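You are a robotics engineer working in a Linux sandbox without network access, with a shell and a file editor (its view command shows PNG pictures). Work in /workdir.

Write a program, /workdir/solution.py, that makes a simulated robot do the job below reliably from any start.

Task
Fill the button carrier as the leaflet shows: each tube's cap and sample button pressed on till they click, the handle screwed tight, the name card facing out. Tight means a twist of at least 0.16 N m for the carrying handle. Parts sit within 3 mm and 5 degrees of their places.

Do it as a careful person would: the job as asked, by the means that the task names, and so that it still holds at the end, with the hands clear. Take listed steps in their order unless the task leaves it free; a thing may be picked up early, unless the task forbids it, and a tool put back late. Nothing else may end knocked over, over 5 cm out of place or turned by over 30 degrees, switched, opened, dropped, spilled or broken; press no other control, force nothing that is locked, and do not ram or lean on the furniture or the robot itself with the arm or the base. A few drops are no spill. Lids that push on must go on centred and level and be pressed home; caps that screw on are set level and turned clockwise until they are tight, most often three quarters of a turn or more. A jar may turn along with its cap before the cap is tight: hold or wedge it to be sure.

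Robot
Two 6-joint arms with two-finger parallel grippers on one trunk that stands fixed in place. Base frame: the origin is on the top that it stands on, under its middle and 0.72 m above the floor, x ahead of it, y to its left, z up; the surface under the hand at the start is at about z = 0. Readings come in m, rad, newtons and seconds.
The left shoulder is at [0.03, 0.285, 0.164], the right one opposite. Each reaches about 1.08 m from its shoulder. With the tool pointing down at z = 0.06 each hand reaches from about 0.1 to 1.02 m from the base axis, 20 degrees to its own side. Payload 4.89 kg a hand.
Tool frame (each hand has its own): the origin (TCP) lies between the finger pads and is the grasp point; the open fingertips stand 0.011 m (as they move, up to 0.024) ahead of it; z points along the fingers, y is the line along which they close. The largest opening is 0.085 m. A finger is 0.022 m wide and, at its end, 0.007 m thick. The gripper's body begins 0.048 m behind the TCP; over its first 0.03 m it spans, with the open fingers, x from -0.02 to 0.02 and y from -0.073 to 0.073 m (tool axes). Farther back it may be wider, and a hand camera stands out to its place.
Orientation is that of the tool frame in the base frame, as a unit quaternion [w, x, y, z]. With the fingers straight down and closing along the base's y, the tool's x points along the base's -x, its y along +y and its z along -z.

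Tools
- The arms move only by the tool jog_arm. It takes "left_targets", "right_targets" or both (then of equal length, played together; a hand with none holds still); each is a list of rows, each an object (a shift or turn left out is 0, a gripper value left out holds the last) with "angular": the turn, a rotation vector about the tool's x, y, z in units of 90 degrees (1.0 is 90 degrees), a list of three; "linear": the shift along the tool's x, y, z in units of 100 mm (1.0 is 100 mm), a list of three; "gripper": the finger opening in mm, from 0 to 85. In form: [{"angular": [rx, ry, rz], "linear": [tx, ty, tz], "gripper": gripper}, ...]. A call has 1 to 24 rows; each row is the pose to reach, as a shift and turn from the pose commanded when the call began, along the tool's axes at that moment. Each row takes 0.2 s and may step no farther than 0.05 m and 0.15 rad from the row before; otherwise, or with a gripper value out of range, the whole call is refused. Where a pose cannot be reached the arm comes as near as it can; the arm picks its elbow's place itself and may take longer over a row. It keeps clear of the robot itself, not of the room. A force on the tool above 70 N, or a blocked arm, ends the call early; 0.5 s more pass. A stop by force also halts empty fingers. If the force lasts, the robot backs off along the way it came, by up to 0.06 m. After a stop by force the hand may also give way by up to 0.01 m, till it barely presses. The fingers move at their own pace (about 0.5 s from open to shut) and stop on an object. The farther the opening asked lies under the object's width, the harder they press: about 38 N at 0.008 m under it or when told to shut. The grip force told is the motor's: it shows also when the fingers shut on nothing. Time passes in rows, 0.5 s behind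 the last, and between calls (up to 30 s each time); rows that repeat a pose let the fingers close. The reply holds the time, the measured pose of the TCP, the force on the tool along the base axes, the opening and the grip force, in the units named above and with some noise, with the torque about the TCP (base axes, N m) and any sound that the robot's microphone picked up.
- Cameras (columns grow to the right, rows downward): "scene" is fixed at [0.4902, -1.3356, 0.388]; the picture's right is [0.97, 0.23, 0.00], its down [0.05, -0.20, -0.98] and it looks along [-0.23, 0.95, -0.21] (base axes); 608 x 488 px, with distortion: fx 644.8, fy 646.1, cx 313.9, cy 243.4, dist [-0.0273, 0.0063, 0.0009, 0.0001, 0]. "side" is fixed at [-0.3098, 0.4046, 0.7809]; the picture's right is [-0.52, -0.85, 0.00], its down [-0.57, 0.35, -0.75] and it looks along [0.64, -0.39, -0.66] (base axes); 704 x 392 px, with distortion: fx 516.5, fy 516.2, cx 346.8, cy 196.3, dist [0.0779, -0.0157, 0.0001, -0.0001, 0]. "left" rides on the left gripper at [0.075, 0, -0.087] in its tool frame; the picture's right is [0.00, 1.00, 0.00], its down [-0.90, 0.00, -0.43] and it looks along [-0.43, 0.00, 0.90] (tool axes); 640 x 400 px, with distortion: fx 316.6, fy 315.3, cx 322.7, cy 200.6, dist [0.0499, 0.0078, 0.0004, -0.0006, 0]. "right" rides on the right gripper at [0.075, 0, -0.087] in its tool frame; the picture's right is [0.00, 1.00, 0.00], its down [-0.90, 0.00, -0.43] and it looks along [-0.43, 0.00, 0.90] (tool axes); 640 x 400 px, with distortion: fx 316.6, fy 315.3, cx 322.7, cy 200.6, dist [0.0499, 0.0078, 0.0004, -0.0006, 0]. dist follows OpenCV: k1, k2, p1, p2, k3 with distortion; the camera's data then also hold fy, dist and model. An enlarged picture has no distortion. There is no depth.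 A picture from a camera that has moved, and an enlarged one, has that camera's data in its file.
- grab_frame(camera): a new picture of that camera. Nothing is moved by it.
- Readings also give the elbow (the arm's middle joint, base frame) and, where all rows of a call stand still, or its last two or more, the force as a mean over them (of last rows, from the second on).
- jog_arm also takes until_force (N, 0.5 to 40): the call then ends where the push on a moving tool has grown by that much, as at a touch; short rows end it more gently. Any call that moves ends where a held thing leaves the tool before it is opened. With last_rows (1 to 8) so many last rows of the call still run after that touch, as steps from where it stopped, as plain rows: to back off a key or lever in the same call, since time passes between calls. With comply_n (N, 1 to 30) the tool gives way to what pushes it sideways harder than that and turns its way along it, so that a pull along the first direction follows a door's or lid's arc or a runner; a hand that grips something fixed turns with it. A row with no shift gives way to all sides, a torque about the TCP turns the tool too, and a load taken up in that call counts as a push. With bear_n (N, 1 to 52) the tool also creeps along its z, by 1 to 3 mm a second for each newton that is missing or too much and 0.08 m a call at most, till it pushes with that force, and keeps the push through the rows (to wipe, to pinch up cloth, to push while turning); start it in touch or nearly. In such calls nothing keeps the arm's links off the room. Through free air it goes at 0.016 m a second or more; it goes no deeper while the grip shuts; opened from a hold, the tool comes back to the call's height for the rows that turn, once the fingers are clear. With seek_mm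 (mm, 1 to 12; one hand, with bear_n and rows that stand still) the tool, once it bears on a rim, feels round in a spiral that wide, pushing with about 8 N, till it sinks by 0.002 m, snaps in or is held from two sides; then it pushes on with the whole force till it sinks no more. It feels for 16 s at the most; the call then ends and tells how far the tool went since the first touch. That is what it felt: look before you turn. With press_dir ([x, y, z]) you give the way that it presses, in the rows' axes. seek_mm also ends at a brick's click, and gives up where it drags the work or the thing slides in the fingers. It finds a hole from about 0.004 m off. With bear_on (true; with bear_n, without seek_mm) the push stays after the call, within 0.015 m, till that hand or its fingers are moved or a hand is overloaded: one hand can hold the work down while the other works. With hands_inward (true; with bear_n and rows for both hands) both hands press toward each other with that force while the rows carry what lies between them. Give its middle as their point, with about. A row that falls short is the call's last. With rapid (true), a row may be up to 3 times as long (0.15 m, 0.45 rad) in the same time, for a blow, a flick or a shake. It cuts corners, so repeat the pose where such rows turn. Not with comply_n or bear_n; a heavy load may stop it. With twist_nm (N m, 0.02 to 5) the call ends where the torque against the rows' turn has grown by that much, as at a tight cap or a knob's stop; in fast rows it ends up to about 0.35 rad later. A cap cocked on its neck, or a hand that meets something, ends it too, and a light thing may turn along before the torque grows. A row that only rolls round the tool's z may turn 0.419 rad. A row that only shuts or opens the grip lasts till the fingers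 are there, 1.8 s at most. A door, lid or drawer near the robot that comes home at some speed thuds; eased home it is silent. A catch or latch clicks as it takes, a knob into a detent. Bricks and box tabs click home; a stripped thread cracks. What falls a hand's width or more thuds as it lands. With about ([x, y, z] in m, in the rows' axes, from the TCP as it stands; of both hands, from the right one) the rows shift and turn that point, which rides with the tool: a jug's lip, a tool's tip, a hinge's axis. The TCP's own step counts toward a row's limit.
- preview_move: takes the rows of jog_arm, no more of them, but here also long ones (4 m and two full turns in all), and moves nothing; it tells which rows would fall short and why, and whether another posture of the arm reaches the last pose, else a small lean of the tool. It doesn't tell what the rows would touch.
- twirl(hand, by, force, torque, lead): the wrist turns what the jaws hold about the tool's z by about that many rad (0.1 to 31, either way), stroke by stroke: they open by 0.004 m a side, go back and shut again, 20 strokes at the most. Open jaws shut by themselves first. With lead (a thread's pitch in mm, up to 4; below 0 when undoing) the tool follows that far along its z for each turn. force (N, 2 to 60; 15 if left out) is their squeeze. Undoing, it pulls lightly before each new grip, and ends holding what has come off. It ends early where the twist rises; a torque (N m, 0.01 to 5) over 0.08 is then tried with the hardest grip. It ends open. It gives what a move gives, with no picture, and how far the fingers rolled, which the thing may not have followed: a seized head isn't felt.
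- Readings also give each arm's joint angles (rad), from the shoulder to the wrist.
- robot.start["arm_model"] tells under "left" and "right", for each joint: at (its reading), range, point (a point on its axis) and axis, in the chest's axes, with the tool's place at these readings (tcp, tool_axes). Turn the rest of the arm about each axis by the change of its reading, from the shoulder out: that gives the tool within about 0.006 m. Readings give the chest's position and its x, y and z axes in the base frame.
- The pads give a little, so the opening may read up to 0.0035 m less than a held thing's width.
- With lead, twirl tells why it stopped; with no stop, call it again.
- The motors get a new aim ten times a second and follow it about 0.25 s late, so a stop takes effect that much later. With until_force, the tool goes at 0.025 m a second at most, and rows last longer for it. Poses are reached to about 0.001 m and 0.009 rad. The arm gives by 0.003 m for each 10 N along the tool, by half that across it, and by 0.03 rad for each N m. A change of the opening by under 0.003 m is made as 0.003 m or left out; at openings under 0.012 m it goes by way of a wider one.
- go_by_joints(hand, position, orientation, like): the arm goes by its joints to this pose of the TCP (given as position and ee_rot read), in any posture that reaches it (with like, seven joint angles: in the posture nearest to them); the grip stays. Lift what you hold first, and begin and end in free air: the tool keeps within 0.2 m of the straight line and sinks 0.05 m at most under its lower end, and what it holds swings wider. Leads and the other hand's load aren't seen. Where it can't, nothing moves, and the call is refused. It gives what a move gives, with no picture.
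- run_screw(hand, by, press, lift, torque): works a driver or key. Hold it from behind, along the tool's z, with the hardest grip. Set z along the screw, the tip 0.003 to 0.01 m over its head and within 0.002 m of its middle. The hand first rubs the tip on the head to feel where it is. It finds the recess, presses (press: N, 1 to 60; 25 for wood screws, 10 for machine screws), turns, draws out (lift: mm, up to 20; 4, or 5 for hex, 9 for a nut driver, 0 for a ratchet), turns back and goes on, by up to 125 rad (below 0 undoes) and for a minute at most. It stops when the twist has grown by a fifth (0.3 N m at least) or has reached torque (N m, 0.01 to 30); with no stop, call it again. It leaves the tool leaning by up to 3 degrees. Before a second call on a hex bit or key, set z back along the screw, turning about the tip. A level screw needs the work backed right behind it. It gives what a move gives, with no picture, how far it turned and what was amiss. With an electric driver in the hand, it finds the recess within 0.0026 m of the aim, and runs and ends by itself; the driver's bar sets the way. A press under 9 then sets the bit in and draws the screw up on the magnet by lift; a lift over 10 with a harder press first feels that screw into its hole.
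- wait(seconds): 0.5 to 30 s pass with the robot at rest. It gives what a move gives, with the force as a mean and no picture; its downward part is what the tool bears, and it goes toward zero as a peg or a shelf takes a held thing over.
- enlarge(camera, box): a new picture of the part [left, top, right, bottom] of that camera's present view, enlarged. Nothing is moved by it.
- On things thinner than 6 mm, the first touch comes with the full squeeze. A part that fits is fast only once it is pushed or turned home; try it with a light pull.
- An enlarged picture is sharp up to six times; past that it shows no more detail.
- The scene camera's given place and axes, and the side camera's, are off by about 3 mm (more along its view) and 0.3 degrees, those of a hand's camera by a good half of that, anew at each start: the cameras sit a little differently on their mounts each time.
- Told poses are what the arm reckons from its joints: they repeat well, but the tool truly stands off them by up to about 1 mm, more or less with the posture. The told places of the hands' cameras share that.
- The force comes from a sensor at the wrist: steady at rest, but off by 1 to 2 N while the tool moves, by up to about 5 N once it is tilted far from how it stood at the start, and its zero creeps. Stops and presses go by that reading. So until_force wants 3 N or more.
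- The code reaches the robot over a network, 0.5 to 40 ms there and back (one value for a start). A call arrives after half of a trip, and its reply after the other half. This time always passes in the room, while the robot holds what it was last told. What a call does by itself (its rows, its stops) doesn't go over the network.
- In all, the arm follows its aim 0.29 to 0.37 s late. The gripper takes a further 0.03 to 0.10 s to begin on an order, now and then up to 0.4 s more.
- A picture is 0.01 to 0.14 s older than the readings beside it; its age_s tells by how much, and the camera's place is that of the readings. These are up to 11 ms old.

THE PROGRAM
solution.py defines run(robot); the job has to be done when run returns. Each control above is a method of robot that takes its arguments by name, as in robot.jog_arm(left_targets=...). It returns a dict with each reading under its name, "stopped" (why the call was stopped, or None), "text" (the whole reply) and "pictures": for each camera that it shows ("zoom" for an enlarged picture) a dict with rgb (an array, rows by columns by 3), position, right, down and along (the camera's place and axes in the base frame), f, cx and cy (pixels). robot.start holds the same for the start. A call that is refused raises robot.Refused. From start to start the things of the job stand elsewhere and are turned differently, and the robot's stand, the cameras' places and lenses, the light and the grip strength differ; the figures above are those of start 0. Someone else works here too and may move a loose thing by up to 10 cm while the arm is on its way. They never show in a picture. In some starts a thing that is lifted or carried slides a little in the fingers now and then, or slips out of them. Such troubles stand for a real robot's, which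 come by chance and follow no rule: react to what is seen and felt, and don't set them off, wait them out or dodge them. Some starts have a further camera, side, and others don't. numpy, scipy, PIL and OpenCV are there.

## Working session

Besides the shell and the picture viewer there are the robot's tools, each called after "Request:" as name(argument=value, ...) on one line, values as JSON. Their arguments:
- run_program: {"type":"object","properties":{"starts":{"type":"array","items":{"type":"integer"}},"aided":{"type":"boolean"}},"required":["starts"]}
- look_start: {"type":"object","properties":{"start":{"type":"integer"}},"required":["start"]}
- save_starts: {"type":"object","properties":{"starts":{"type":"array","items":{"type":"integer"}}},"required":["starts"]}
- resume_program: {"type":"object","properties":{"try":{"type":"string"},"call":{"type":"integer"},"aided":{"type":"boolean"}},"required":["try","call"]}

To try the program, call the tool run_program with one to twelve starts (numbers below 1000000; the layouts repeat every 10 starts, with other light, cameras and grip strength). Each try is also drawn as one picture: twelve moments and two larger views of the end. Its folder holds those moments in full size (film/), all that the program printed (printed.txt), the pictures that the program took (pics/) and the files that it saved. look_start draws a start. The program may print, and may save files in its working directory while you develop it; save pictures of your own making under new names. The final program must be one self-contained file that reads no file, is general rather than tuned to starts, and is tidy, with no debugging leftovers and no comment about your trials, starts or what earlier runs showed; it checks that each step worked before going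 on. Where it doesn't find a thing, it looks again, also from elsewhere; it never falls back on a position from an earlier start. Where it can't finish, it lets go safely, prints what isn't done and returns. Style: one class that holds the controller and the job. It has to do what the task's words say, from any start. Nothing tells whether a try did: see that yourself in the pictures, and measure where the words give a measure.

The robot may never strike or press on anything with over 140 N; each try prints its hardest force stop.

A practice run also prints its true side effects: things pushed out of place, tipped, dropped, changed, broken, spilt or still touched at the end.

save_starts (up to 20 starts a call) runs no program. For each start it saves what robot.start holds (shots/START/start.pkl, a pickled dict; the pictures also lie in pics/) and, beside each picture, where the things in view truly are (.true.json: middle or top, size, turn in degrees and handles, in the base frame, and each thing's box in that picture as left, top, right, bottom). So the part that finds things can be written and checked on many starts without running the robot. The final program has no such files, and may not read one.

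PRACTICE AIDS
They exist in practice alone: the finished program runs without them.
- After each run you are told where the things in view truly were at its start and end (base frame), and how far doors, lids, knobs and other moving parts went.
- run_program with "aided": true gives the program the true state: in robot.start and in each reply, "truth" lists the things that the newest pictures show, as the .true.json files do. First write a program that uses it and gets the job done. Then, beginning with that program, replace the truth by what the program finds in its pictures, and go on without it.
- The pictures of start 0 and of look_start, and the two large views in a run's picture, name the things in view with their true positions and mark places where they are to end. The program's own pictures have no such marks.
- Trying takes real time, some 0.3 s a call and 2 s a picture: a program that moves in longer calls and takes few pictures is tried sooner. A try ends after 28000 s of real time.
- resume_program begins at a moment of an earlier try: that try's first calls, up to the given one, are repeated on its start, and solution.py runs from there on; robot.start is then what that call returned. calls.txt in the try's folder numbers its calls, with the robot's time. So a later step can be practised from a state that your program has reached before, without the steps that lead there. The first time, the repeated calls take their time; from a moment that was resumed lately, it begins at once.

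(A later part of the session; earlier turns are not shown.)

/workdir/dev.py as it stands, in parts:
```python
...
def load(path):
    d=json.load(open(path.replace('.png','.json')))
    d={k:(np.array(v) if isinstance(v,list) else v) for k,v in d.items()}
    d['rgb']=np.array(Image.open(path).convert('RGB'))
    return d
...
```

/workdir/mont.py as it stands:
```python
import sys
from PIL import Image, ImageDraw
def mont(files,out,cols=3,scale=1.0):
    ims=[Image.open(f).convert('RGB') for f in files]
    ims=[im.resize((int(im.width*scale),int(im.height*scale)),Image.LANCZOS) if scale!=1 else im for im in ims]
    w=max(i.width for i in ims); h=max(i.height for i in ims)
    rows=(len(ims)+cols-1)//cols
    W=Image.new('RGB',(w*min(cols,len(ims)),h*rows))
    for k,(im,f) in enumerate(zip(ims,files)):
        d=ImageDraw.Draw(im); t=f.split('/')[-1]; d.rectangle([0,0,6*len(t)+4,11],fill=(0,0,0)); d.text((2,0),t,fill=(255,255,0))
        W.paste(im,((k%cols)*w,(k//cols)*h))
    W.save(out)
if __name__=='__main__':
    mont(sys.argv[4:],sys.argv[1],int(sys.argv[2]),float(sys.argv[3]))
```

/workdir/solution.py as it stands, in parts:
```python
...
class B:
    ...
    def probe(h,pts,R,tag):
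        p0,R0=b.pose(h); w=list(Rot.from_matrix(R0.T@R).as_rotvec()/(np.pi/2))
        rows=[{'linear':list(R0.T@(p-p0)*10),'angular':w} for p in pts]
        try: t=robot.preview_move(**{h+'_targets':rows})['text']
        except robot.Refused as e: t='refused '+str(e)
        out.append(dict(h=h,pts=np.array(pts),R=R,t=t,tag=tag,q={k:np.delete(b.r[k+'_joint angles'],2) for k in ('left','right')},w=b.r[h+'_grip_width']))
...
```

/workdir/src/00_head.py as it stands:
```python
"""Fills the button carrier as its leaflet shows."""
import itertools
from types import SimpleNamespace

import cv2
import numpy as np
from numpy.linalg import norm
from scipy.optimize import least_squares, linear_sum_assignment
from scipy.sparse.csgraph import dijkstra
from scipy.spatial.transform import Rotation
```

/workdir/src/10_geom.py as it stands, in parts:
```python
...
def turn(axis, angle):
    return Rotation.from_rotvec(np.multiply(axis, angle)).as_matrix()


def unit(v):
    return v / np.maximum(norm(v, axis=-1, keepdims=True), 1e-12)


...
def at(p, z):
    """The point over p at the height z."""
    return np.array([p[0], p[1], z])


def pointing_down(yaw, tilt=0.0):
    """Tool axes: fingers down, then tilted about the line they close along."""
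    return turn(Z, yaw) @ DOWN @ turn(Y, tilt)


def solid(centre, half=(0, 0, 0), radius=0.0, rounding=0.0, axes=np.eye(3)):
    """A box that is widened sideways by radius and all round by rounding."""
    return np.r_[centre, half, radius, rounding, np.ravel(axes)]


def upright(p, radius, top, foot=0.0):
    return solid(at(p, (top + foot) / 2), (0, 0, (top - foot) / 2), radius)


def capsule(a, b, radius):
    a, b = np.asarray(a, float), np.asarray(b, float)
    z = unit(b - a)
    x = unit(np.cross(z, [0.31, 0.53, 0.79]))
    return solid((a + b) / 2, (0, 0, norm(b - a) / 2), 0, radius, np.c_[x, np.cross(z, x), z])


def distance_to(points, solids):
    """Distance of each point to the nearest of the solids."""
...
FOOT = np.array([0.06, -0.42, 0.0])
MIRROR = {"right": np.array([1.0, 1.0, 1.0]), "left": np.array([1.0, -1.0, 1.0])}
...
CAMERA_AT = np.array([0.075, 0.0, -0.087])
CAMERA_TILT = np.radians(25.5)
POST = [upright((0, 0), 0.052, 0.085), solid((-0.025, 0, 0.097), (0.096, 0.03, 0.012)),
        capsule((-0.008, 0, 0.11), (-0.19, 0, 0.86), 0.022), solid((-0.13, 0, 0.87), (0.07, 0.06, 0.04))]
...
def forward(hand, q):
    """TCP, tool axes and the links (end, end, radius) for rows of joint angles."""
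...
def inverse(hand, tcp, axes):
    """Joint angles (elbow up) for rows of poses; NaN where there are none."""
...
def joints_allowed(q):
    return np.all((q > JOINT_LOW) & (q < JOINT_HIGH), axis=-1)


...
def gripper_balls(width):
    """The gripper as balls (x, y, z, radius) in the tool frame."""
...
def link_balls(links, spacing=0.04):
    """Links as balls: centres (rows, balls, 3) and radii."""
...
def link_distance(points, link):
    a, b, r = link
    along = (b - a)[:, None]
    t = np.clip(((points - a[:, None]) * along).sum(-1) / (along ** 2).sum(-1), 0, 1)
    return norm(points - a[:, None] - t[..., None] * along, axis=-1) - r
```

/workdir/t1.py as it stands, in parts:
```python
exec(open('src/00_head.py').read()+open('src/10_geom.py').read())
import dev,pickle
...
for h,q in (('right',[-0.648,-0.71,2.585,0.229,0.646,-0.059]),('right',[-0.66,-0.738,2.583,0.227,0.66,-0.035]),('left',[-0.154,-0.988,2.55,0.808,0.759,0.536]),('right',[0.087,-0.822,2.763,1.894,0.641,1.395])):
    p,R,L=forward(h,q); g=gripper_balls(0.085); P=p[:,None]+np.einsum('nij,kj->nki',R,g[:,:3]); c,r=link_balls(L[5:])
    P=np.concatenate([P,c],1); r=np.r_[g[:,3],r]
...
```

View /workdir/v/m.png

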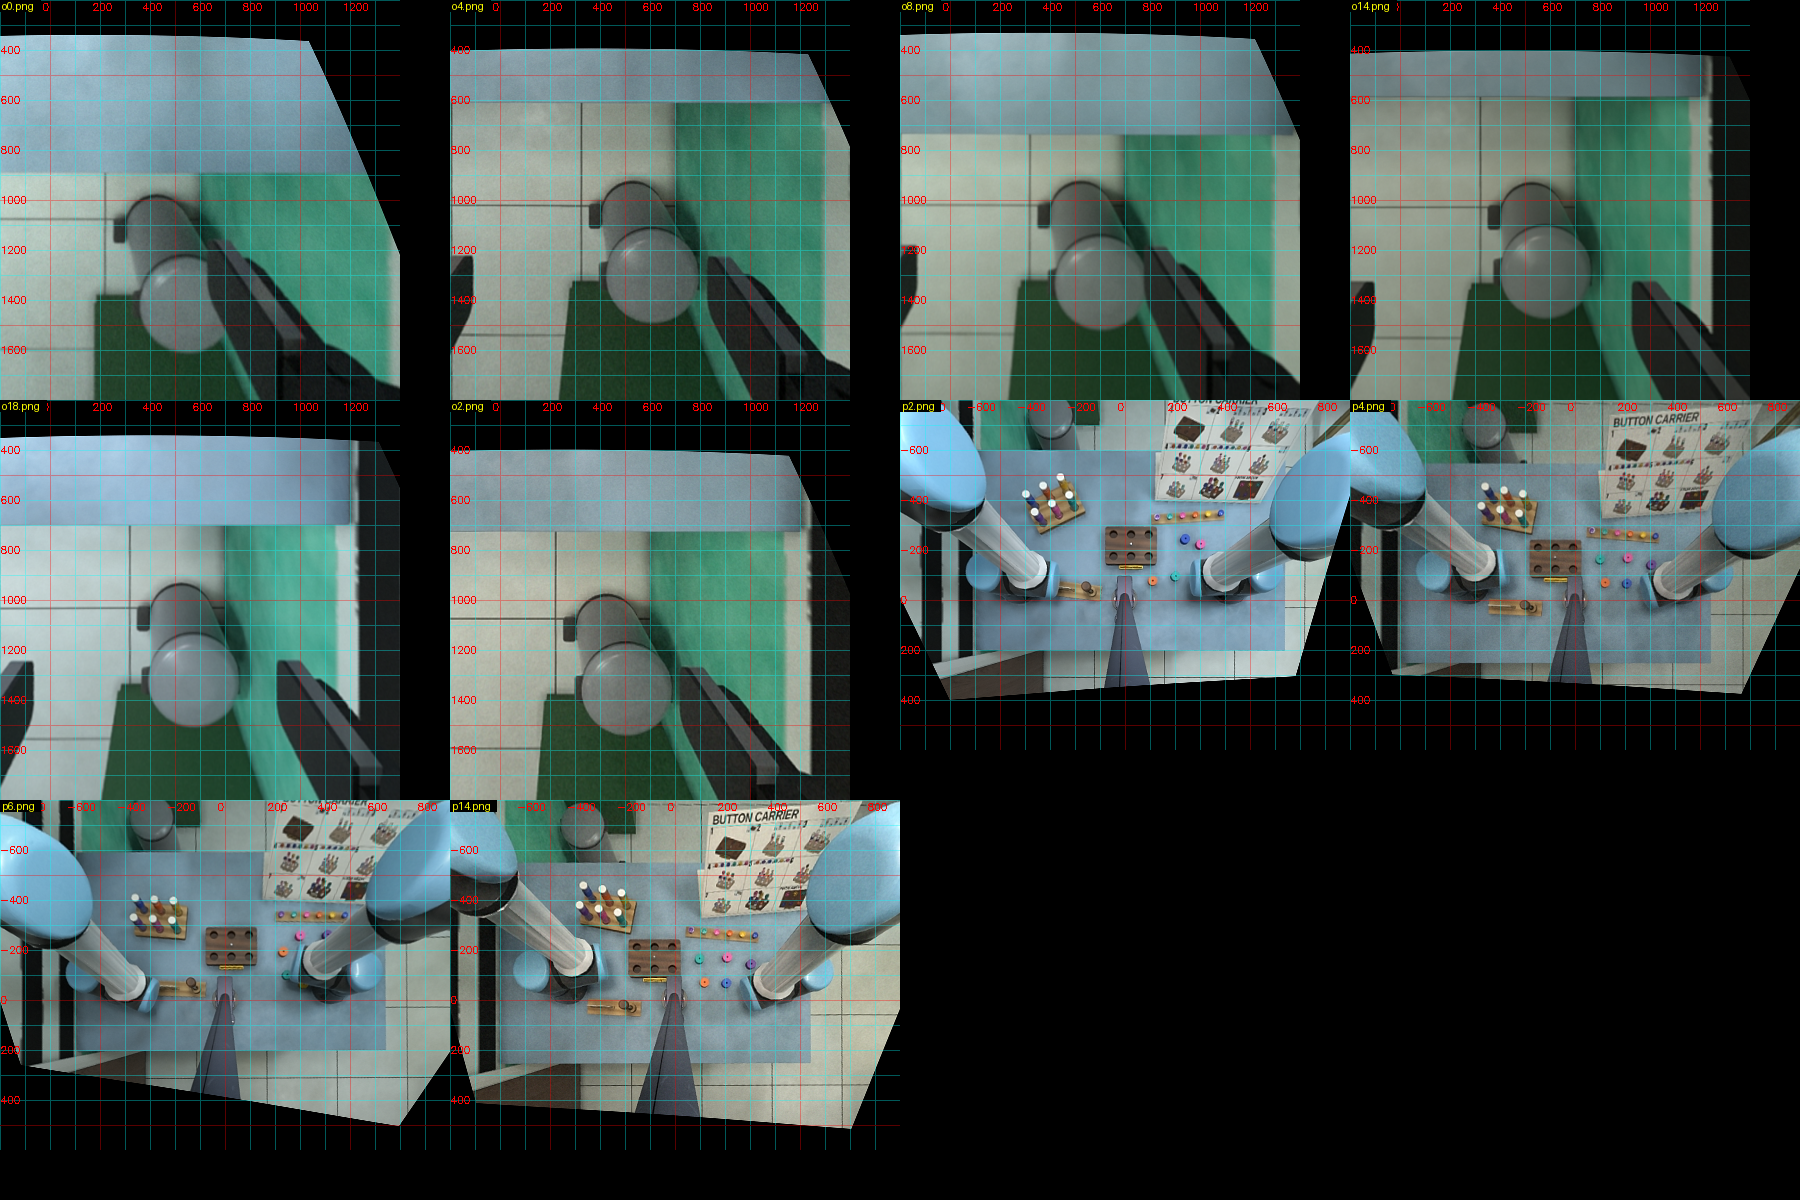

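```bash
cd /workdir; cat > t2.py <<'EOF'
exec(open('src/00_head.py').read()+open('src/10_geom.py').read())
import pickle,re,glob
out=pickle.load(open(glob.glob('runs/006_start8/**/probe.pkl',recursive=True)[0],'rb'))
for o in out:
    h=o['h']; oh='left' if h=='right' else 'right'
    m=re.search(r'row (\d+): (.*?);',o['t'])
    q=inverse(h,o['pts'],np.repeat(o['R'][None],len(o['pts']),0))
    k=int(m.group(1))-1 if m else len(q)
    p,R,L=forward(h,q); g=gripper_balls(o['w']); P=p[:,None]+np.einsum('nij,kj->nki',R,g[:,:3]); 
    ok=~np.isnan(q[:,0])
    if not ok.any(): continue
    p2,R2,L2=forward(h,np.nan_to_num(q)); c,r=link_balls(L2[5:]); P=np.concatenate([P,c],1); r=np.r_[g[:,3],r]
    if o['tag']=='post': D=np.stack([distance_to(P,[s])-r for s in POST[:3]],-1)
    elif o['tag']=='self': D=np.stack([link_distance(P,l)-r for l in L[:3]],-1)
    else: D=np.stack([distance_to(P,[capsule(a[0],b[0],rr)])-r for a,b,rr in forward(oh,o['q'][oh])[2][:3]],-1)
    k=min(k,len(q)-1)
    i,j=np.unravel_index(np.nanargmin(D[k]) if ok[k] else 0,D[k].shape)
    print(o['tag'],k,'ok %.0f bad %.0f'%(D[k-1].min()*1000,D[k].min()*1000),'obst',j,'ball',np.round(g[i,:3]*1000) if i<len(g) else 'wrist',np.round(o['pts'][k]*1000),m.group(2)[-14:] if m else o['t'][:30])
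EOF
python3 t2.py | awk 'NR%1==0' | cut -c1-120
```

```text
post 21 ok -6 bad -6 obst 1 ball [  6. -11.   9.] [ 46. -28. 116.] e robot's body
post 19 ok -7 bad -8 obst 0 ball [  6.  27. -30.] [49. 46. 42.] e robot's body
post 17 ok -3 bad -10 obst 2 ball [  83.    0. -100.] [ 69.  42. 113.] e robot's body
post 23 ok 7 bad 2 obst 2 ball [ -6. -57. -67.] [ 29.  28. 152.] every row is in reach
post 0 ok -26 bad 96 obst 2 ball wrist [  96. -198.  143.]  the other arm
post 19 ok -8 bad -8 obst 1 ball [  0. -17. -30.] [43. 51. 61.] e robot's body
post 19 ok -13 bad -13 obst 1 ball [  0. -17. -30.] [ 66. -12.  76.] e robot's body
post 15 ok -7 bad -12 obst 2 ball [  83.    0. -100.] [87. 38. 55.] e robot's body
post 21 ok nan bad nan obst 0 ball [  0.   0. -66.] [ 52. -15. 114.] e robot's body
post 19 ok -6 bad -11 obst 2 ball [  83.    0. -100.] [ 61.  29. 158.] e robot's body
post 23 ok -5 bad -7 obst 2 ball [  6. -57. -67.] [ 39. -11. 123.] e robot's body
post 23 ok -5 bad -5 obst 1 ball [ -6. -10.  19.] [ 40.   2. 127.] every row is in reach
post 22 ok -5 bad -5 obst 0 ball [  6. -10.  19.] [28. 38. 98.] e robot's body
post 22 ok -9 bad -9 obst 1 ball [  0. -17. -30.] [46.  8. 83.] e robot's body
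post 17 ok -9 bad -16 obst 2 ball [  83.    0. -100.] [ 75. -31. 111.] e robot's body
post 23 ok 12 bad 7 obst 2 ball [  6.  35. -39.] [ 32. -24. 147.] every row is in reach
post 15 ok -2 bad -7 obst 2 ball [  83.    0. -100.] [66. 68. 50.] e robot's body
post 19 ok 3 bad -4 obst 0 ball [ -6. -12. -13.] [42. 53. 69.] e robot's body
post 21 ok -12 bad -12 obst 2 ball [  83.    0. -100.] [ 36. -40.  80.] e robot's body
post 22 ok 1 bad -5 obst 2 ball [  6. -57. -67.] [ 37. -28. 136.] e robot's body
post 23 ok -7 bad -7 obst 1 ball [  6. -12. -13.] [ 30. -26.  89.] e robot's body
post 23 ok -6 bad -6 obst 1 ball [ -6. -11.   9.] [ 35. -19. 110.] e robot's body
post 18 ok -5 bad -7 obst 1 ball [ -6. -35. -39.] [36. 65. 64.] e robot's body
post 18 ok -11 bad -12 obst 1 ball [  0.   0. -66.] [71. 23. 53.] e robot's body
post 22 ok -6 bad -7 obst 1 ball [ -6. -12. -13.] [22. 42. 93.] e robot's body
post 20 ok -7 bad -8 obst 2 ball [  6.  57. -67.] [58. 17. 91.] e robot's body
post 23 ok 12 bad 7 obst 2 ball [  6.  50. -58.] [ 40.  -4. 154.] every row is in reach
post 22 ok -6 bad -6 obst 1 ball [ -6. -11.  -2.] [ 47.   3. 100.] e robot's body
post 17 ok -5 bad -9 obst 2 ball [  83.    0. -100.] [68. 43. 90.] e robot's body
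post 0 ok -17 bad 114 obst 2 ball wrist [ 133. -176.  152.]  the other arm
post 23 ok 12 bad 6 obst 2 ball [ -6. -42. -48.] [ 17.  36. 151.] every row is in reach
post 23 ok 6 bad -0 obst 2 ball [  6.  50. -58.] [ 16.  37. 144.] every row is in reach
post 16 ok -4 bad -7 obst 2 ball [  83.    0. -100.] [37. 80. 58.] e robot's body
post 23 ok 5 bad 5 obst 1 ball [ -6. -10.  19.] [ 40.  -2. 139.] every row is in reach
post 20 ok -0 bad -7 obst 2 ball [  6. -57. -67.] [ 32.  51. 136.] e robot's body
post 20 ok -6 bad -6 obst 1 ball [  6. -11.  -2.] [ 60.  -8. 105.] e robot's body
post 14 ok -5 bad -12 obst 2 ball [  83.    0. -100.] [86. 54. 45.] e robot's body
post 19 ok -15 bad -18 obst 1 ball [  0.   0. -66.] [58. 34. 43.] e robot's body
post 21 ok -2 bad -5 obst 2 ball [  6.  57. -67.] [ 54.   2. 131.] e robot's body
post 19 ok -8 bad -9 obst 0 ball [  0. -17. -30.] [46. 49. 48.] e robot's body
post 19 ok -11 bad -11 obst 1 ball [  0.  17. -30.] [ 66. -11.  81.] e robot's body
post 23 ok -6 bad -6 obst 1 ball [  6. -11.  -2.] [ 33. -22. 107.] e robot's body
post 23 ok 10 bad 4 obst 2 ball [  6. -50. -58.] [ 32. -24. 147.] every row is in reach
post 15 ok -4 bad -11 obst 2 ball [  83.    0. -100.] [93. 19. 75.] e robot's body
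post 23 ok 4 bad 4 obst 1 ball [ -6. -10.  19.] [ 40.   6. 137.] every row is in reach
post 15 ok -2 bad -9 obst 2 ball [  83.    0. -100.] [68. 65. 90.] e robot's body
post 22 ok -11 bad -15 obst 2 ball [  83.    0. -100.] [ 45. -14. 155.] e robot's body
post 20 ok 1 bad -6 obst 2 ball [ -6. -57. -67.] [ 41.  45. 111.] e robot's body
post 22 ok -6 bad -6 obst 0 ball [ -6. -11.   9.] [26. 39. 89.] e robot's body
post 21 ok 5 bad -1 obst 2 ball [  6.  57. -67.] [ 53. -11. 139.] e robot's body
self 7 ok 32 bad 28 obst 2 ball wrist [ 262. -281.   27.] e robot's body
self 17 ok 29 bad 23 obst 1 ball [  6.  54. -56.] [ 231. -326.  139.] e robot's body
self 21 ok 29 bad 22 obst 1 ball [-6. 30. 16.] [ 225. -362.  190.] e robot's body
self 8 ok 34 bad 30 obst 2 ball wrist [ 255. -281.   35.] e robot's body
self 18 ok 18 bad 13 obst 1 ball [  83.    0. -100.] [ 116. -238.  111.] e robot's body
self 17 ok 23 bad 17 obst 1 ball [ -6.  62. -79.] [ 231. -327.   79.] e robot's body
self 21 ok 27 bad 21 obst 1 ball [  6. -30.   6.] [ 187. -299.  179.] e robot's body
self 20 ok 32 bad 25 obst 1 ball [  6. -30.  16.] [ 214. -326.  199.] e robot's body
self 21 ok 30 bad 22 obst 1 ball [ 6. 30.  6.] [ 140. -265.  179.] e robot's body
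self 21 ok 27 bad 19 obst 1 ball [ 6. 30. 16.] [ 120. -256.  193.] e robot's body
self 19 ok 28 bad 22 obst 1 ball [  6. -47. -33.] [ 225. -336.  176.] e robot's body
self 17 ok 32 bad 25 obst 1 ball [ -6. -51. -44.] [ 168. -257.  142.] e robot's body
self 13 ok 13 bad 7 obst 1 ball [  83.    0. -100.] [ 138. -220.   94.] e robot's body
self 17 ok 12 bad 7 obst 1 ball [  83.    0. -100.] [ 239. -342.  126.] e robot's body
self 19 ok nan bad nan obst 0 ball [  0.   0. -66.] [ 237. -366.  117.] e robot's body
self 17 ok 27 bad 20 obst 1 ball [ -6.  58. -67.] [ 251. -380.  125.] e robot's body
self 21 ok 27 bad 20 obst 1 ball [  6. -30.  16.] [ 176. -289.  196.] e robot's body
self 13 ok 36 bad 34 obst 2 ball wrist [ 187. -246.   58.] e robot's body
self 19 ok 23 bad 17 obst 1 ball [ -6.  54. -56.] [ 180. -280.  126.] e robot's body
self 9 ok 32 bad 29 obst 2 ball wrist [ 232. -260.   38.] e robot's body
self 13 ok 35 bad 32 obst 2 ball wrist [ 234. -294.   56.] e robot's body
self 19 ok 17 bad 14 obst 1 ball [  83.    0. -100.] [ 237. -366.  152.] e robot's body
self 21 ok 23 bad 17 obst 1 ball [ -6.  47. -33.] [ 192. -305.  178.] e robot's body
self 20 ok 24 bad 16 obst 1 ball [ -6. -47. -33.] [ 124. -252.  159.] e robot's body
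self 9 ok 32 bad 29 obst 2 ball wrist [ 286. -356.   38.] e robot's body
self 17 ok 28 bad 21 obst 1 ball [ -6. -54. -56.] [ 203. -288.  136.] e robot's body
self 17 ok 31 bad 24 obst 1 ball [  6.  51. -44.] [ 226. -318.  143.] e robot's body
self 16 ok 25 bad 19 obst 1 ball [  6.  62. -79.] [ 205. -282.  106.] e robot's body
self 10 ok 31 bad 28 obst 2 ball wrist [ 214. -249.   41.] e robot's body
self 22 ok 24 bad 18 obst 1 ball [ -6.  47. -33.] [ 186. -306.  166.] e robot's body
self 13 ok 35 bad 33 obst 2 ball wrist [ 126. -215.   57.] e robot's body
self 14 ok 12 bad 6 obst 1 ball [  83.    0. -100.] [ 156. -233.  109.] e robot's body
self 21 ok 23 bad 15 obst 1 ball [ -6. -47. -33.] [ 123. -257.  140.] e robot's body
self 21 ok 24 bad 19 obst 1 ball [  6. -47. -33.] [ 202. -318.  171.] e robot's body
self 23 ok 27 bad 20 obst 1 ball [  6. -30.  16.] [ 141. -276.  199.] e robot's body
self 18 ok 28 bad 22 obst 1 ball [-42.   0. -94.] [ 135. -245.   99.] e robot's body
self 17 ok 33 bad 26 obst 1 ball [  6.  51. -44.] [ 154. -249.  149.] e robot's body
self 16 ok 23 bad 17 obst 1 ball [ -6. -62. -79.] [ 155. -244.   81.] e robot's body
self 12 ok 17 bad 11 obst 1 ball [  83.    0. -100.] [ 234. -285.   88.] e robot's body
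self 10 ok 34 bad 31 obst 2 ball wrist [ 243. -281.   45.] e robot's body
self 19 ok 27 bad 20 obst 1 ball [ -6. -47. -33.] [ 138. -252.  155.] e robot's body
self 19 ok 25 bad 18 obst 1 ball [ -6.  47. -33.] [ 143. -255.  148.] e robot's body
self 22 ok 27 bad 20 obst 1 ball [-6. 30.  6.] [ 194. -315.  173.] e robot's body
self 20 ok 31 bad 24 obst 1 ball [ 6. 30. 16.] [ 191. -297.  195.] e robot's body
self 20 ok 28 bad 23 obst 1 ball [ -6.  47. -33.] [ 195. -301.  185.] e robot's body
self 17 ok 32 bad 25 obst 1 ball [ -6.  51. -44.] [ 229. -323.  148.] e robot's body
self 15 ok 16 bad 10 obst 1 ball [  83.    0. -100.] [ 256. -359.  125.] e robot's body
self 9 ok 32 bad 29 obst 2 ball wrist [ 236. -264.   38.] e robot's body
self 17 ok 23 bad 15 obst 1 ball [ -6. -62. -79.] [ 189. -274.   99.] e robot's body
self 20 ok 29 bad 23 obst 1 ball [ -6.  47. -33.] [ 164. -273.  188.] e robot's body
other 17 ok 17 bad 12 obst 0 ball [ -6.  47. -33.] [  93. -311.  182.]  the other arm
other 16 ok 17 bad 12 obst 0 ball [  6. -51. -44.] [  97. -306.  150.]  the other arm
other 15 ok 4 bad -0 obst 0 ball [  83.    0. -100.] [  54. -295.  118.]  the other arm
other 14 ok 17 bad 11 obst 0 ball [ -6. -62. -79.] [ 164. -340.   86.] e robot's body
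other 15 ok 14 bad 9 obst 0 ball [ -6. -51. -44.] [ 121. -311.  157.]  the other arm
other 14 ok 15 bad 10 obst 0 ball [-42.   0. -94.] [  71. -290.   47.]  the other arm
other 15 ok 19 bad 14 obst 0 ball [-42.   0. -94.] [  45. -296.   58.]  the other arm
other 13 ok 12 bad 6 obst 0 ball [ -6.  62. -79.] [  36. -286.  110.]  the other arm
other 18 ok 17 bad 13 obst 0 ball [-42.   0. -94.] [ 128. -336.  147.]  the other arm
other 18 ok 18 bad 14 obst 0 ball [-42.   0. -94.] [ 123. -332.  143.]  the other arm
other 0 ok -17 bad 73 obst 2 ball wrist [ 221. -285.  190.]  the other arm
other 7 ok 9 bad 3 obst 0 ball [  83.    0. -100.] [ 196. -318.   29.]  the other arm
other 21 ok 18 bad 12 obst 0 ball [ -6.  32. -16.] [  90. -334.  163.]  the other arm
other 14 ok 9 bad 5 obst 0 ball [  83.    0. -100.] [ 180. -367.  123.]  the other arm
other 15 ok 15 bad 10 obst 0 ball [ -6. -51. -44.] [  85. -297.  150.]  the other arm
other 10 ok 27 bad 21 obst 0 ball [  6. -62. -79.] [ 170. -313.   38.] e robot's body
other 13 ok 15 bad 10 obst 0 ball [  6. -62. -79.] [  17. -290.   94.] e robot's body
other 12 ok 16 bad 10 obst 0 ball [  6. -62. -79.] [ 100. -284.   52.] e robot's body
other 12 ok 26 bad 21 obst 0 ball [  6. -62. -79.] [ 152. -311.   49.] e robot's body
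other 23 ok 15 bad 10 obst 0 ball [ -6. -30.   6.] [ 109. -357.  183.]  the other arm
other 19 ok 14 bad 9 obst 0 ball [ -6. -47. -33.] [  90. -322.  169.]  the other arm
other 14 ok 18 bad 12 obst 0 ball [-42.   0. -94.] [ 174. -356.   70.]  the other arm
other 10 ok 12 bad 8 obst 0 ball [  83.    0. -100.] [ 179. -323.  126.]  the other arm
other 15 ok 16 bad 11 obst 0 ball [-42.   0. -94.] [ 119. -310.   44.]  the other arm
other 13 ok 15 bad 9 obst 0 ball [ -6. -62. -79.] [  67. -284.   66.]  the other arm
other 16 ok 17 bad 12 obst 0 ball [ -6. -47. -33.] [ 164. -360.  152.]  the other arm
other 15 ok 19 bad 14 obst 0 ball [ -6.  58. -67.] [ 123. -312.  116.]  the other arm
other 13 ok 16 bad 10 obst 0 ball [ -6.  62. -79.] [  27. -288.   59.] e robot's body
other 23 ok 17 bad 12 obst 0 ball [ -6. -31.  -5.] [  55. -340.  174.]  the other arm
other 13 ok 14 bad 9 obst 0 ball [ -6. -62. -79.] [  51. -284.  107.]  the other arm
other 16 ok 14 bad 9 obst 0 ball [ -6. -47. -33.] [  64. -301.  171.]  the other arm
other 19 ok 15 bad 9 obst 0 ball [-6. 30.  6.] [  53. -318.  185.]  the other arm
other 14 ok 21 bad 16 obst 0 ball [ -6. -51. -44.] [ 173. -354.  156.]  the other arm
other 7 ok 11 bad 5 obst 0 ball [  83.    0. -100.] [ 190. -310.   94.]  the other arm
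other 12 ok 29 bad 24 obst 0 ball [ -6. -62. -79.] [ 191. -364.   42.] e robot's body
other 0 ok -1 bad 90 obst 2 ball wrist [ 207. -270.  198.]  the other arm
other 9 ok 9 bad 4 obst 0 ball [  83.    0. -100.] [ 106. -268.   55.]  the other arm
other 20 ok 13 bad 8 obst 0 ball [ -6. -47. -33.] [  31. -327.  150.]  the other arm
other 19 ok 12 bad 6 obst 0 ball [  6. -30.  16.] [  51. -318.  197.]  the other arm
other 22 ok 19 bad 13 obst 0 ball [ -6. -30.   6.] [  79. -336.  180.]  the other arm
other 15 ok 6 bad 2 obst 0 ball [  83.    0. -100.] [ 152. -336.  117.]  the other arm
other 14 ok 17 bad 12 obst 0 ball [ -6. -62. -79.] [  99. -295.   55.] e robot's body
other 15 ok 16 bad 11 obst 0 ball [ -6.  54. -56.] [  64. -295.  143.]  the other arm
other 14 ok 13 bad 8 obst 0 ball [ -6. -58. -67.] [ 128. -308.  134.]  the other arm
other 15 ok 12 bad 6 obst 0 ball [  6. -51. -44.] [  96. -300.  146.]  the other arm
other 16 ok 9 bad 4 obst 0 ball [-42.   0. -94.] [ 115. -314.  116.]  the other arm
other 12 ok 16 bad 10 obst 0 ball [ -6. -62. -79.] [  78. -279.   65.]  the other arm
other 13 ok 23 bad 18 obst 0 ball [ -6. -62. -79.] [  21. -289.   59.] e robot's body
other 17 ok 8 bad 3 obst 0 ball [-42.   0. -94.] [  50. -307.  118.]  the other arm
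other 15 ok 12 bad 6 obst 0 ball [-42.   0. -94.] [ 148. -331.  108.]  the other arm
```

```bash
cd /workdir; cat > src/20_view.py <<'EOF'

# ---------------------------------------------------------------- pictures

def make_view(picture, correction=np.zeros(6)):
    """A picture with its camera; correction is a shift and turn in the camera's axes."""
    axes = np.array([picture["right"], picture["down"], picture["along"]], float).T
    lens = np.array([[picture["f"], 0, picture["cx"]], [0, picture.get("fy", picture["f"]), picture["cy"]], [0, 0, 1]])
    return SimpleNamespace(picture=picture, rgb=np.asarray(picture["rgb"]), lens=lens,
                           dist=np.array(picture.get("dist", np.zeros(5)), float),
                           eye=picture["position"] + axes @ correction[:3], axes=axes @ turn(correction[3:], 1))


def project(view, points):
    c = (np.asarray(points, float) - view.eye) @ view.axes
    x, y = np.moveaxis(c[..., :2] / np.maximum(c[..., 2:], 1e-3), -1, 0)
    k1, k2, p1, p2, k3 = view.dist
    r2 = np.minimum(x * x + y * y, 3)
    radial = 1 + r2 * (k1 + r2 * (k2 + r2 * k3))
    u = x * radial + 2 * p1 * x * y + p2 * (r2 + 2 * x * x)
    v = y * radial + 2 * p2 * x * y + p1 * (r2 + 2 * y * y)
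    return np.stack([u, v], -1) * np.diag(view.lens)[:2] + view.lens[:2, 2]


def rays(view, pixels):
    pixels = np.asarray(pixels, float)
    flat = cv2.undistortPoints(pixels.reshape(-1, 1, 2), view.lens, view.dist).reshape(-1, 2)
    return unit(np.c_[flat, np.ones(len(flat))] @ view.axes.T).reshape(pixels.shape[:-1] + (3,))


def on_level(view, pixels, z):
    """Where the rays through these pixels meet the height z."""
    r = rays(view, pixels)
    return view.eye + r * (z - view.eye[2]) / np.minimum(r[..., 2:], -0.05)


def in_picture(view, pixels, border=2):
    size = np.array(view.rgb.shape[1::-1])
    return np.all((pixels >= border) & (pixels <= size - 1 - border), axis=-1)


def sample(image, pixels):
    p = np.asarray(pixels, np.float32)
    grid = p.reshape(-1, p.shape[-2], 2)
    out = cv2.remap(image, grid[..., 0], grid[..., 1], cv2.INTER_LINEAR)
    return out.reshape(p.shape[:-1] + image.shape[2:])
EOF
cat > src/50_motion.py <<'EOF'

# ---------------------------------------------------------------- the controller and the job

class CarrierJob:
    def __init__(self, robot):
        self.robot = robot
        self.state = robot.start
        self.random = np.random.default_rng(0)
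        self.things = {}
        self.wall = 0.58
        self.load = {hand: np.zeros((0, 4)) for hand in MIRROR}
        self.correction = {hand: np.zeros(6) for hand in MIRROR}

    # -- readings

    def call(self, control, **arguments):
        reply = getattr(self.robot, control)(**arguments)
        if "left_position" in reply:
            self.state = reply
        return reply

    def pose(self, hand):
        w, x, y, z = self.state[hand + "_ee_rot"]
        return np.array(self.state[hand + "_position"]), Rotation.from_quat([x, y, z, w]).as_matrix()

    def joints(self, hand):
        return np.delete(self.state[hand + "_joint angles"], 2)

    def width(self, hand):
        return self.state[hand + "_grip_width"]

    # -- keeping clear

    def arm_solids(self, hand, q=None):
        tcp, axes, links = forward(hand, self.joints(hand) if q is None else q)
        tcp, axes = tcp[0], axes[0]
        return [capsule(a[0], b[0], r) for a, b, r in links] + [
            solid(tcp + axes @ [0, 0, -0.05], (0.02, 0.07, 0.075), axes=axes),
            solid(tcp + axes @ [0.022, 0, -0.105], (0.08, 0.04, 0.025), axes=axes)]

    def spare(self, hand, q, width=None, ignore=(), loaded=True, other=None):
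        """For rows of joint angles: the room left beyond the least that has to be kept."""
        q = np.atleast_2d(q)
        result = np.full(len(q), -1.0)
        good = joints_allowed(np.nan_to_num(q, nan=9))
        if not good.any():
            return result
        tcp, axes, links = forward(hand, q[good])
        balls = gripper_balls(self.width(hand) if width is None else width)
        if loaded:
            balls = np.vstack([balls, self.load[hand]])
        tool = tcp[:, None] + balls[:, :3] @ axes.transpose(0, 2, 1)
        arm, arm_radii = link_balls(links[1:])
        wrist, wrist_radii = link_balls(links[5:])
        body, radii = np.concatenate([tool, arm], 1), np.r_[balls[:, 3], arm_radii + 0.005]
        front, front_radii = np.concatenate([tool, wrist], 1), np.r_[balls[:, 3], wrist_radii]
        things = [s for name, solids in self.things.items() if name not in ignore for s in solids]
        feet = [upright(FOOT * m, 0.077, 0.1) for m in MIRROR.values()]
        gaps = [distance_to(body, things) - radii - 0.002,
                distance_to(body, POST) - radii - 0.006,
                distance_to(body, self.arm_solids(OTHER[hand], other)) - radii - 0.024,
                distance_to(front, feet) - front_radii - 0.004,
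                self.wall - body[..., 1] - radii - 0.012,
                body[..., 2] - radii + 0.003,
                link_distance(tool, links[4]) - balls[:, 3] - 0.03]
        gaps += [link_distance(front, link) - front_radii - keep for link, keep in zip(links, (0.03, 0.034, 0.037))]
        result[good] = np.min([g.min(1) for g in gaps], 0)
        return result

    def route(self, hand, goal, start=None, other=None, keep=0.012):
        """Joint angles from here to goal with clear straight stretches between them, or None."""
        ends = np.array([self.joints(hand) if start is None else start, goal])
        keep = min(keep, self.spare(hand, ends, other=other).min() - 0.001)

        def clear(a, b):
            steps = int(np.abs(b - a) @ LEVER / 0.025) + 2
            return self.spare(hand, np.linspace(a, b, steps), other=other).min() >= keep

        if clear(*ends):
            return ends
        tcp, axes, _ = forward(hand, ends)
        near = [inverse(hand, tcp + [0, 0, up] + out * unit((tcp - FOOT * MIRROR[hand]) * [1, 1, 0]), axes)
                for up in (0.0, 0.04, 0.09, 0.16, 0.25) for out in (0.0, 0.05, 0.12)]
        near = np.vstack(near)
        count = 300
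        loose = self.random.uniform([ends[:, 0].min() - 0.5, -0.8, 0.6, 0, 0, 0], [ends[:, 0].max() + 0.5, 0.6, 2.3, 0, 0, 0], (count, 6))
        mix = ends[0] + self.random.random((count, 1)) * (ends[1] - ends[0])
        loose[:, 3] = loose[:, 1] + loose[:, 2] - (mix[:, 1] + mix[:, 2] - mix[:, 3])
        loose[:, 4:] = mix[:, 4:]
        near, loose = (n[self.spare(hand, n, other=other) > keep + 0.002] for n in (near, loose))
        nodes = np.vstack([ends, near, loose[:60]])
        cost = norm((nodes[:, None] - nodes) * LEVER, axis=-1) + 0.05
        checked = set()
        for _ in range(600):
            length, before = dijkstra(cost, indices=0, return_predecessors=True)
            if not np.isfinite(length[1]):
                return None
            path = [1]
            while path[0] != 0:
                path.insert(0, before[path[0]])
            for a, b in zip(path, path[1:]):
                if (a, b) not in checked and not clear(nodes[a], nodes[b]):
                    cost[a, b] = cost[b, a] = 0
                    break
                checked.add((a, b))
            else:
                return nodes[path]
        return None

    # -- moving

    def jog(self, hand, poses, opening=None, **options):
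        """One jog through poses given in the base frame."""
        tcp, axes = self.pose(hand)
        rows = [{"linear": (10 * (p - tcp) @ axes).tolist(),
                 "angular": (Rotation.from_matrix(axes.T @ r).as_rotvec() * 2 / np.pi).tolist()} for p, r in poses]
        if opening is not None:
            rows = [dict(row, gripper=1000 * opening) for row in rows]
        return self.call("jog_arm", **{hand + "_targets": rows}, **options)

    def follow(self, hand, poses, opening=None):
        for first in range(0, len(poses), 22):
            reply = self.jog(hand, poses[first:first + 22], opening)
            if reply["stopped"]:
                return False
        return True

    def slide(self, hand, goal, goal_axes=None, step=0.025, opening=None):
        """A straight move of the tool."""
        tcp, axes = self.pose(hand)
        spin = np.zeros(3) if goal_axes is None else Rotation.from_matrix(goal_axes @ axes.T).as_rotvec()
        count = int(1.5 * max(norm(goal - tcp) / step, norm(spin) / 0.12)) + 1
        return self.follow(hand, [(tcp + t * (goal - tcp), turn(spin, t) @ axes) for t in eased(count)], opening)

    def travel(self, hand, path, opening=None):
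        """Moves along a route."""
        rows = []
        for a, b in zip(path, path[1:]):
            tcp, axes, _ = forward(hand, np.linspace(a, b, 21))
            spin = Rotation.from_matrix(axes[1:] @ axes[:-1].transpose(0, 2, 1)).magnitude()
            count = int(30 * max(norm(np.diff(tcp, axis=0), axis=1).max() / 0.042, spin.max() / 0.125)) + 1
            rows += [a + t * (b - a) for t in eased(count)]
        tcp, axes, _ = forward(hand, np.array(rows))
        return self.follow(hand, list(zip(tcp, axes)), opening)

    def go(self, hand, goal):
        path = self.route(hand, goal)
        return path is not None and self.travel(hand, path)

    # -- looking

    def snap(self, hand, box=None):
        if box is None:
            picture = self.call("grab_frame", camera=hand)["pictures"][hand]
        else:
            picture = self.call("enlarge", camera=hand, box=box)["pictures"]["zoom"]
        return make_view(picture, self.correction[hand])

    def look_at(self, hand, target, distance, facing=-Z, spread=0.03):
        """Brings the hand's camera to where nothing hides the target; False if there is no such place."""
        axes = np.array([pointing_down(yaw, tilt) for yaw in np.radians(np.arange(0, 360, 15))
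                         for tilt in np.radians(np.arange(-25, 60, 10))])
        sight = axes @ SIGHT
        eyes = target - distance * sight
        q = inverse(hand, eyes - axes @ CAMERA_AT, axes)
        spare = self.spare(hand, q)
        cost = 2 * norm(sight - facing, axis=1) + 0.5 * norm((q - self.joints(hand)) * LEVER, axis=1) + 10 * np.maximum(0.04 - spare, 0)
        corners = target + spread * np.array([X, -X, Y, -Y])
        tried = 0
        for i in sorted(np.flatnonzero(spare > 0.012), key=lambda i: cost[i]):
            lines = eyes[i] + np.linspace(0.05, 0.9, 20)[:, None, None] * (corners - eyes[i])
            blinds = self.arm_solids(hand, q[i])[:7] + self.arm_solids(OTHER[hand]) + POST
            if distance_to(lines, blinds).min() > 0.001:
                if self.go(hand, q[i]):
                    return True
                tried += 1
                if tried == 3:
                    break
        return False
EOF
cat >> src/10_geom.py <<'EOF'


def eased(count):
    """Fractions of a move that begins and ends gently."""
    t = np.arange(1, count + 1) / count
    return t * t * (3 - 2 * t)
EOF
python3 - <<'EOF'
s=open('/workdir/src/10_geom.py').read()
s=s.replace('CAMERA_TILT = np.radians(25.5)\n','SIGHT = np.array([-0.259, 0.0, 0.966])\nOTHER = {"left": "right", "right": "left"}\nLEVER = np.array([0.7, 0.7, 0.5, 0.3, 0.25, 0.1])\n')
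open('/workdir/src/10_geom.py','w').write(s)
EOF
cat src/00_head.py src/10_geom.py src/20_view.py src/50_motion.py > solution.py; cat >> solution.py <<'EOF'
def run(robot):
    j=CarrierJob(robot)
    j.things['leaflet']=[solid((0.46,-0.33,0.13),(0.14,0.3,0.13))]
    j.things['left']=[solid((0.12,0.16,0.075),(0.15,0.05,0.075)),solid((0.33,0.3,0.05),(0.12,0.17,0.05))]
    def L(h,t,d,f=-Z,z=None,spread=0.03):
        ok=j.look_at(h,np.array(t),d,unit(np.array(f,float)),spread); print(h,t,ok,j.pose(h)[0],j.joints(h),j.state['stopped'],j.state['time'])
        j.call('wait',seconds=0.5); j.snap(h)
        if z: j.snap(h,z)
    print(j.spare('left',j.joints('left')),j.spare('right',j.joints('right')))
    j.slide('right',at(j.pose('right')[0],0.36))
    L('right',[0.27,-0.28,0],0.48)
    L('right',[0.40,-0.42,0.06],0.36,[0.5,0,-0.8],[160,30,480,230])
    L('right',[0.06,-0.28,0],0.40)
    L('right',[0.12,0.12,0.05],0.42)
    L('right',[0.3,-0.28,0],0.48)
    L('left',[0.32,0.33,0.05],0.42)
    L('left',[0.2,0.03,0.03],0.27,-Z,[120,10,520,260])
EOF
```

```text
(no output)
```

Request:
run_program(starts=[0,8])

```text
start 0: the program ran to its end; ended at 39 s after 26 calls; force stops 0; side effects: none; picture: runs/007_start0/film.png
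truly, at the start (base frame, m): pink button tube middle [0.281, 0.287, 0.053], turned -105.0 degrees; yellow button tube middle [0.33, 0.203, 0.053], turned -105.0 degrees; teal button tube middle [0.263, 0.221, 0.053], turned -105.0 degrees; blue button tube middle [0.366, 0.334, 0.053], turned -105.0 degrees; purple button tube middle [0.299, 0.353, 0.053], turned -105.0 degrees; orange button tube middle [0.348, 0.269, 0.053], turned -105.0 degrees; name card middle [0.099, 0.274, 0.033], turned -98.0 degrees; pink cap middle [0.224, -0.29, 0.01], turned 165.0 degrees; pink sample button middle [0.302, -0.297, 0.018], turned -177.0 degrees; yellow cap middle [0.168, -0.373, 0.01], turned -160.0 degrees; yellow sample button middle [0.307, -0.396, 0.018], turned -177.0 degrees; teal cap middle [0.232, -0.169, 0.01], turned -173.0 degrees; teal sample button middle [0.299, -0.247, 0.018], turned -177.0 degrees; blue cap middle [0.092, -0.276, 0.01], turned 170.0 degrees; blue sample button middle [0.31, -0.446, 0.018], turned -177.0 degrees; purple cap middle [0.238, -0.352, 0.01], turned -180.0 degrees
truly, at the end (base frame, m): pink button tube middle [0.281, 0.287, 0.053], turned -105.0 degrees; yellow button tube middle [0.33, 0.203, 0.053], turned -105.0 degrees; teal button tube middle [0.263, 0.221, 0.053], turned -105.0 degrees; blue button tube middle [0.366, 0.334, 0.053], turned -105.0 degrees; purple button tube middle [0.299, 0.353, 0.053], turned -105.0 degrees; orange button tube middle [0.348, 0.269, 0.053], turned -105.0 degrees; name card middle [0.099, 0.274, 0.033], turned -98.0 degrees; pink cap middle [0.224, -0.29, 0.01], turned 165.0 degrees; pink sample button middle [0.302, -0.297, 0.018], turned -177.0 degrees; yellow cap middle [0.168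, -0.373, 0.01], turned -160.0 degrees; yellow sample button middle [0.307, -0.396, 0.018], turned -177.0 degrees; teal cap middle [0.232, -0.169, 0.01], turned -173.0 degrees; teal sample button middle [0.299, -0.247, 0.018], turned -177.0 degrees; blue cap middle [0.092, -0.276, 0.01], turned 170.0 degrees; blue sample button middle [0.31, -0.446, 0.018], turned -177.0 degrees; purple cap middle [0.238, -0.352, 0.01], turned -180.0 degrees
[-0.01517188] [0.01423171]
right [0.27, -0.28, 0] True [ 0.3138 -0.2552  0.3761] [ 0.194 -0.342  1.733  1.143  1.658 -0.319] None 4.1
right [0.4, -0.42, 0.06] True [ 0.3581 -0.4194  0.3176] [-0.508 -0.62   2.086  1.539  1.524 -0.51 ] None 7.5
right [0.06, -0.28, 0] True [ 0.0964 -0.2435  0.2965] [ 0.616 -0.744  2.112  1.112  1.616 -0.157] None 12.3
right [0.12, 0.12, 0.05] True [0.1452 0.0769 0.3665] [ 1.018 -0.126  1.691  1.691  1.342  2.079] None 19.4
right [0.3, -0.28, 0] True [ 0.3004 -0.2303  0.377 ] [ 0.417 -0.394  1.799  1.295  1.813 -1.134] None 28.6
left [0.32, 0.33, 0.05] True [0.3206 0.1747 0.3306] [ 0.682 -0.091  1.707  1.199  2.033 -0.785] None 34.6
left [0.2, 0.03, 0.03] True [ 0.1856 -0.0176  0.1971] [ 1.087  0.065  1.864  1.733  1.745 -0.728] None 38.4

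start 8: the program ran to its end; ended at 51 s after 24 calls; force stops 0; side effects: none; picture: runs/007_start8/film.png
truly, at the start (base frame, m): pink button tube middle [0.257, 0.398, 0.053], turned -111.0 degrees; yellow button tube middle [0.299, 0.309, 0.053], turned -111.0 degrees; teal button tube middle [0.233, 0.334, 0.053], turned -111.0 degrees; blue button tube middle [0.346, 0.437, 0.053], turned -111.0 degrees; purple button tube middle [0.281, 0.461, 0.053], turned -111.0 degrees; orange button tube middle [0.322, 0.373, 0.053], turned -111.0 degrees; name card middle [-0.052, 0.285, 0.033], turned -63.0 degrees; pink cap middle [0.194, -0.211, 0.01], turned 171.0 degrees; pink sample button middle [0.262, -0.222, 0.018], turned 177.0 degrees; yellow cap middle [0.015, -0.306, 0.01], turned 162.0 degrees; yellow sample button middle [0.258, -0.322, 0.018], turned 177.0 degrees; teal cap middle [0.192, -0.134, 0.01], turned -174.0 degrees; teal sample button middle [0.264, -0.172, 0.018], turned 177.0 degrees; blue cap middle [0.111, -0.199, 0.01], turned -150.0 degrees; blue sample button middle [0.255, -0.372, 0.018], turned 177.0 degrees; purple cap middle [0.163, -0.299, 0.01], turned 170.0 degrees
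truly, at the end (base frame, m): pink button tube middle [0.257, 0.398, 0.053], turned -111.0 degrees; yellow button tube middle [0.299, 0.309, 0.053], turned -111.0 degrees; teal button tube middle [0.233, 0.334, 0.053], turned -111.0 degrees; blue button tube middle [0.346, 0.437, 0.053], turned -111.0 degrees; purple button tube middle [0.281, 0.461, 0.053], turned -111.0 degrees; orange button tube middle [0.322, 0.373, 0.053], turned -111.0 degrees; name card middle [-0.052, 0.285, 0.033], turned -63.0 degrees; pink cap middle [0.194, -0.211, 0.01], turned 171.0 degrees; pink sample button middle [0.262, -0.222, 0.018], turned 177.0 degrees; yellow cap middle [0.015, -0.306, 0.01], turned 162.0 degrees; yellow sample button middle [0.258, -0.322, 0.018], turned 177.0 degrees; teal cap middle [0.192, -0.134, 0.01], turned -174.0 degrees; teal sample button middle [0.264, -0.172, 0.018], turned 177.0 degrees; blue cap middle [0.111, -0.199, 0.01], turned -150.0 degrees; blue sample button middle [0.255, -0.372, 0.018], turned 177.0 degrees; purple cap middle [0.163, -0.299, 0.01], turned 170.0 degrees
[-0.01760422] [0.04196329]
right [0.27, -0.28, 0] True [ 0.3056 -0.2449  0.3764] [ 0.269 -0.349  1.742  1.164  1.696 -0.504] None 4.1
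right [0.4, -0.42, 0.06] True [ 0.3171 -0.3986  0.3076] [-0.541 -0.89   2.243  1.604  1.501 -0.265] None 8.8
right [0.06, -0.28, 0] True [ 0.0954 -0.2444  0.2962] [ 0.616 -0.747  2.114  1.11   1.616 -0.161] None 13.5
right [0.12, 0.12, 0.05] True [0.145  0.0758 0.3659] [ 1.014 -0.131  1.698  1.696  1.339  2.08 ] None 20.5
right [0.3, -0.28, 0] True [ 0.3004 -0.2303  0.3761] [ 0.414 -0.394  1.799  1.292  1.808 -1.147] None 29.4
left [0.32, 0.33, 0.05] False [0.5305 0.3483 0.2706] [-0.134 -0.065  1.829  1.765  1.571 -0.136] None 30.4
left [0.2, 0.03, 0.03] False [0.5305 0.3483 0.2706] [-0.134 -0.065  1.829  1.765  1.571 -0.136] None 40.3
```

```bash
cd /workdir; python3 mont.py v/m.png 3 0.9 $(ls runs/007_start0/pics/*.png | grep -v 000_ ) $(ls runs/007_start8/pics/*.png | grep -v 000_ | head -6)
```

```text
(no output)
```

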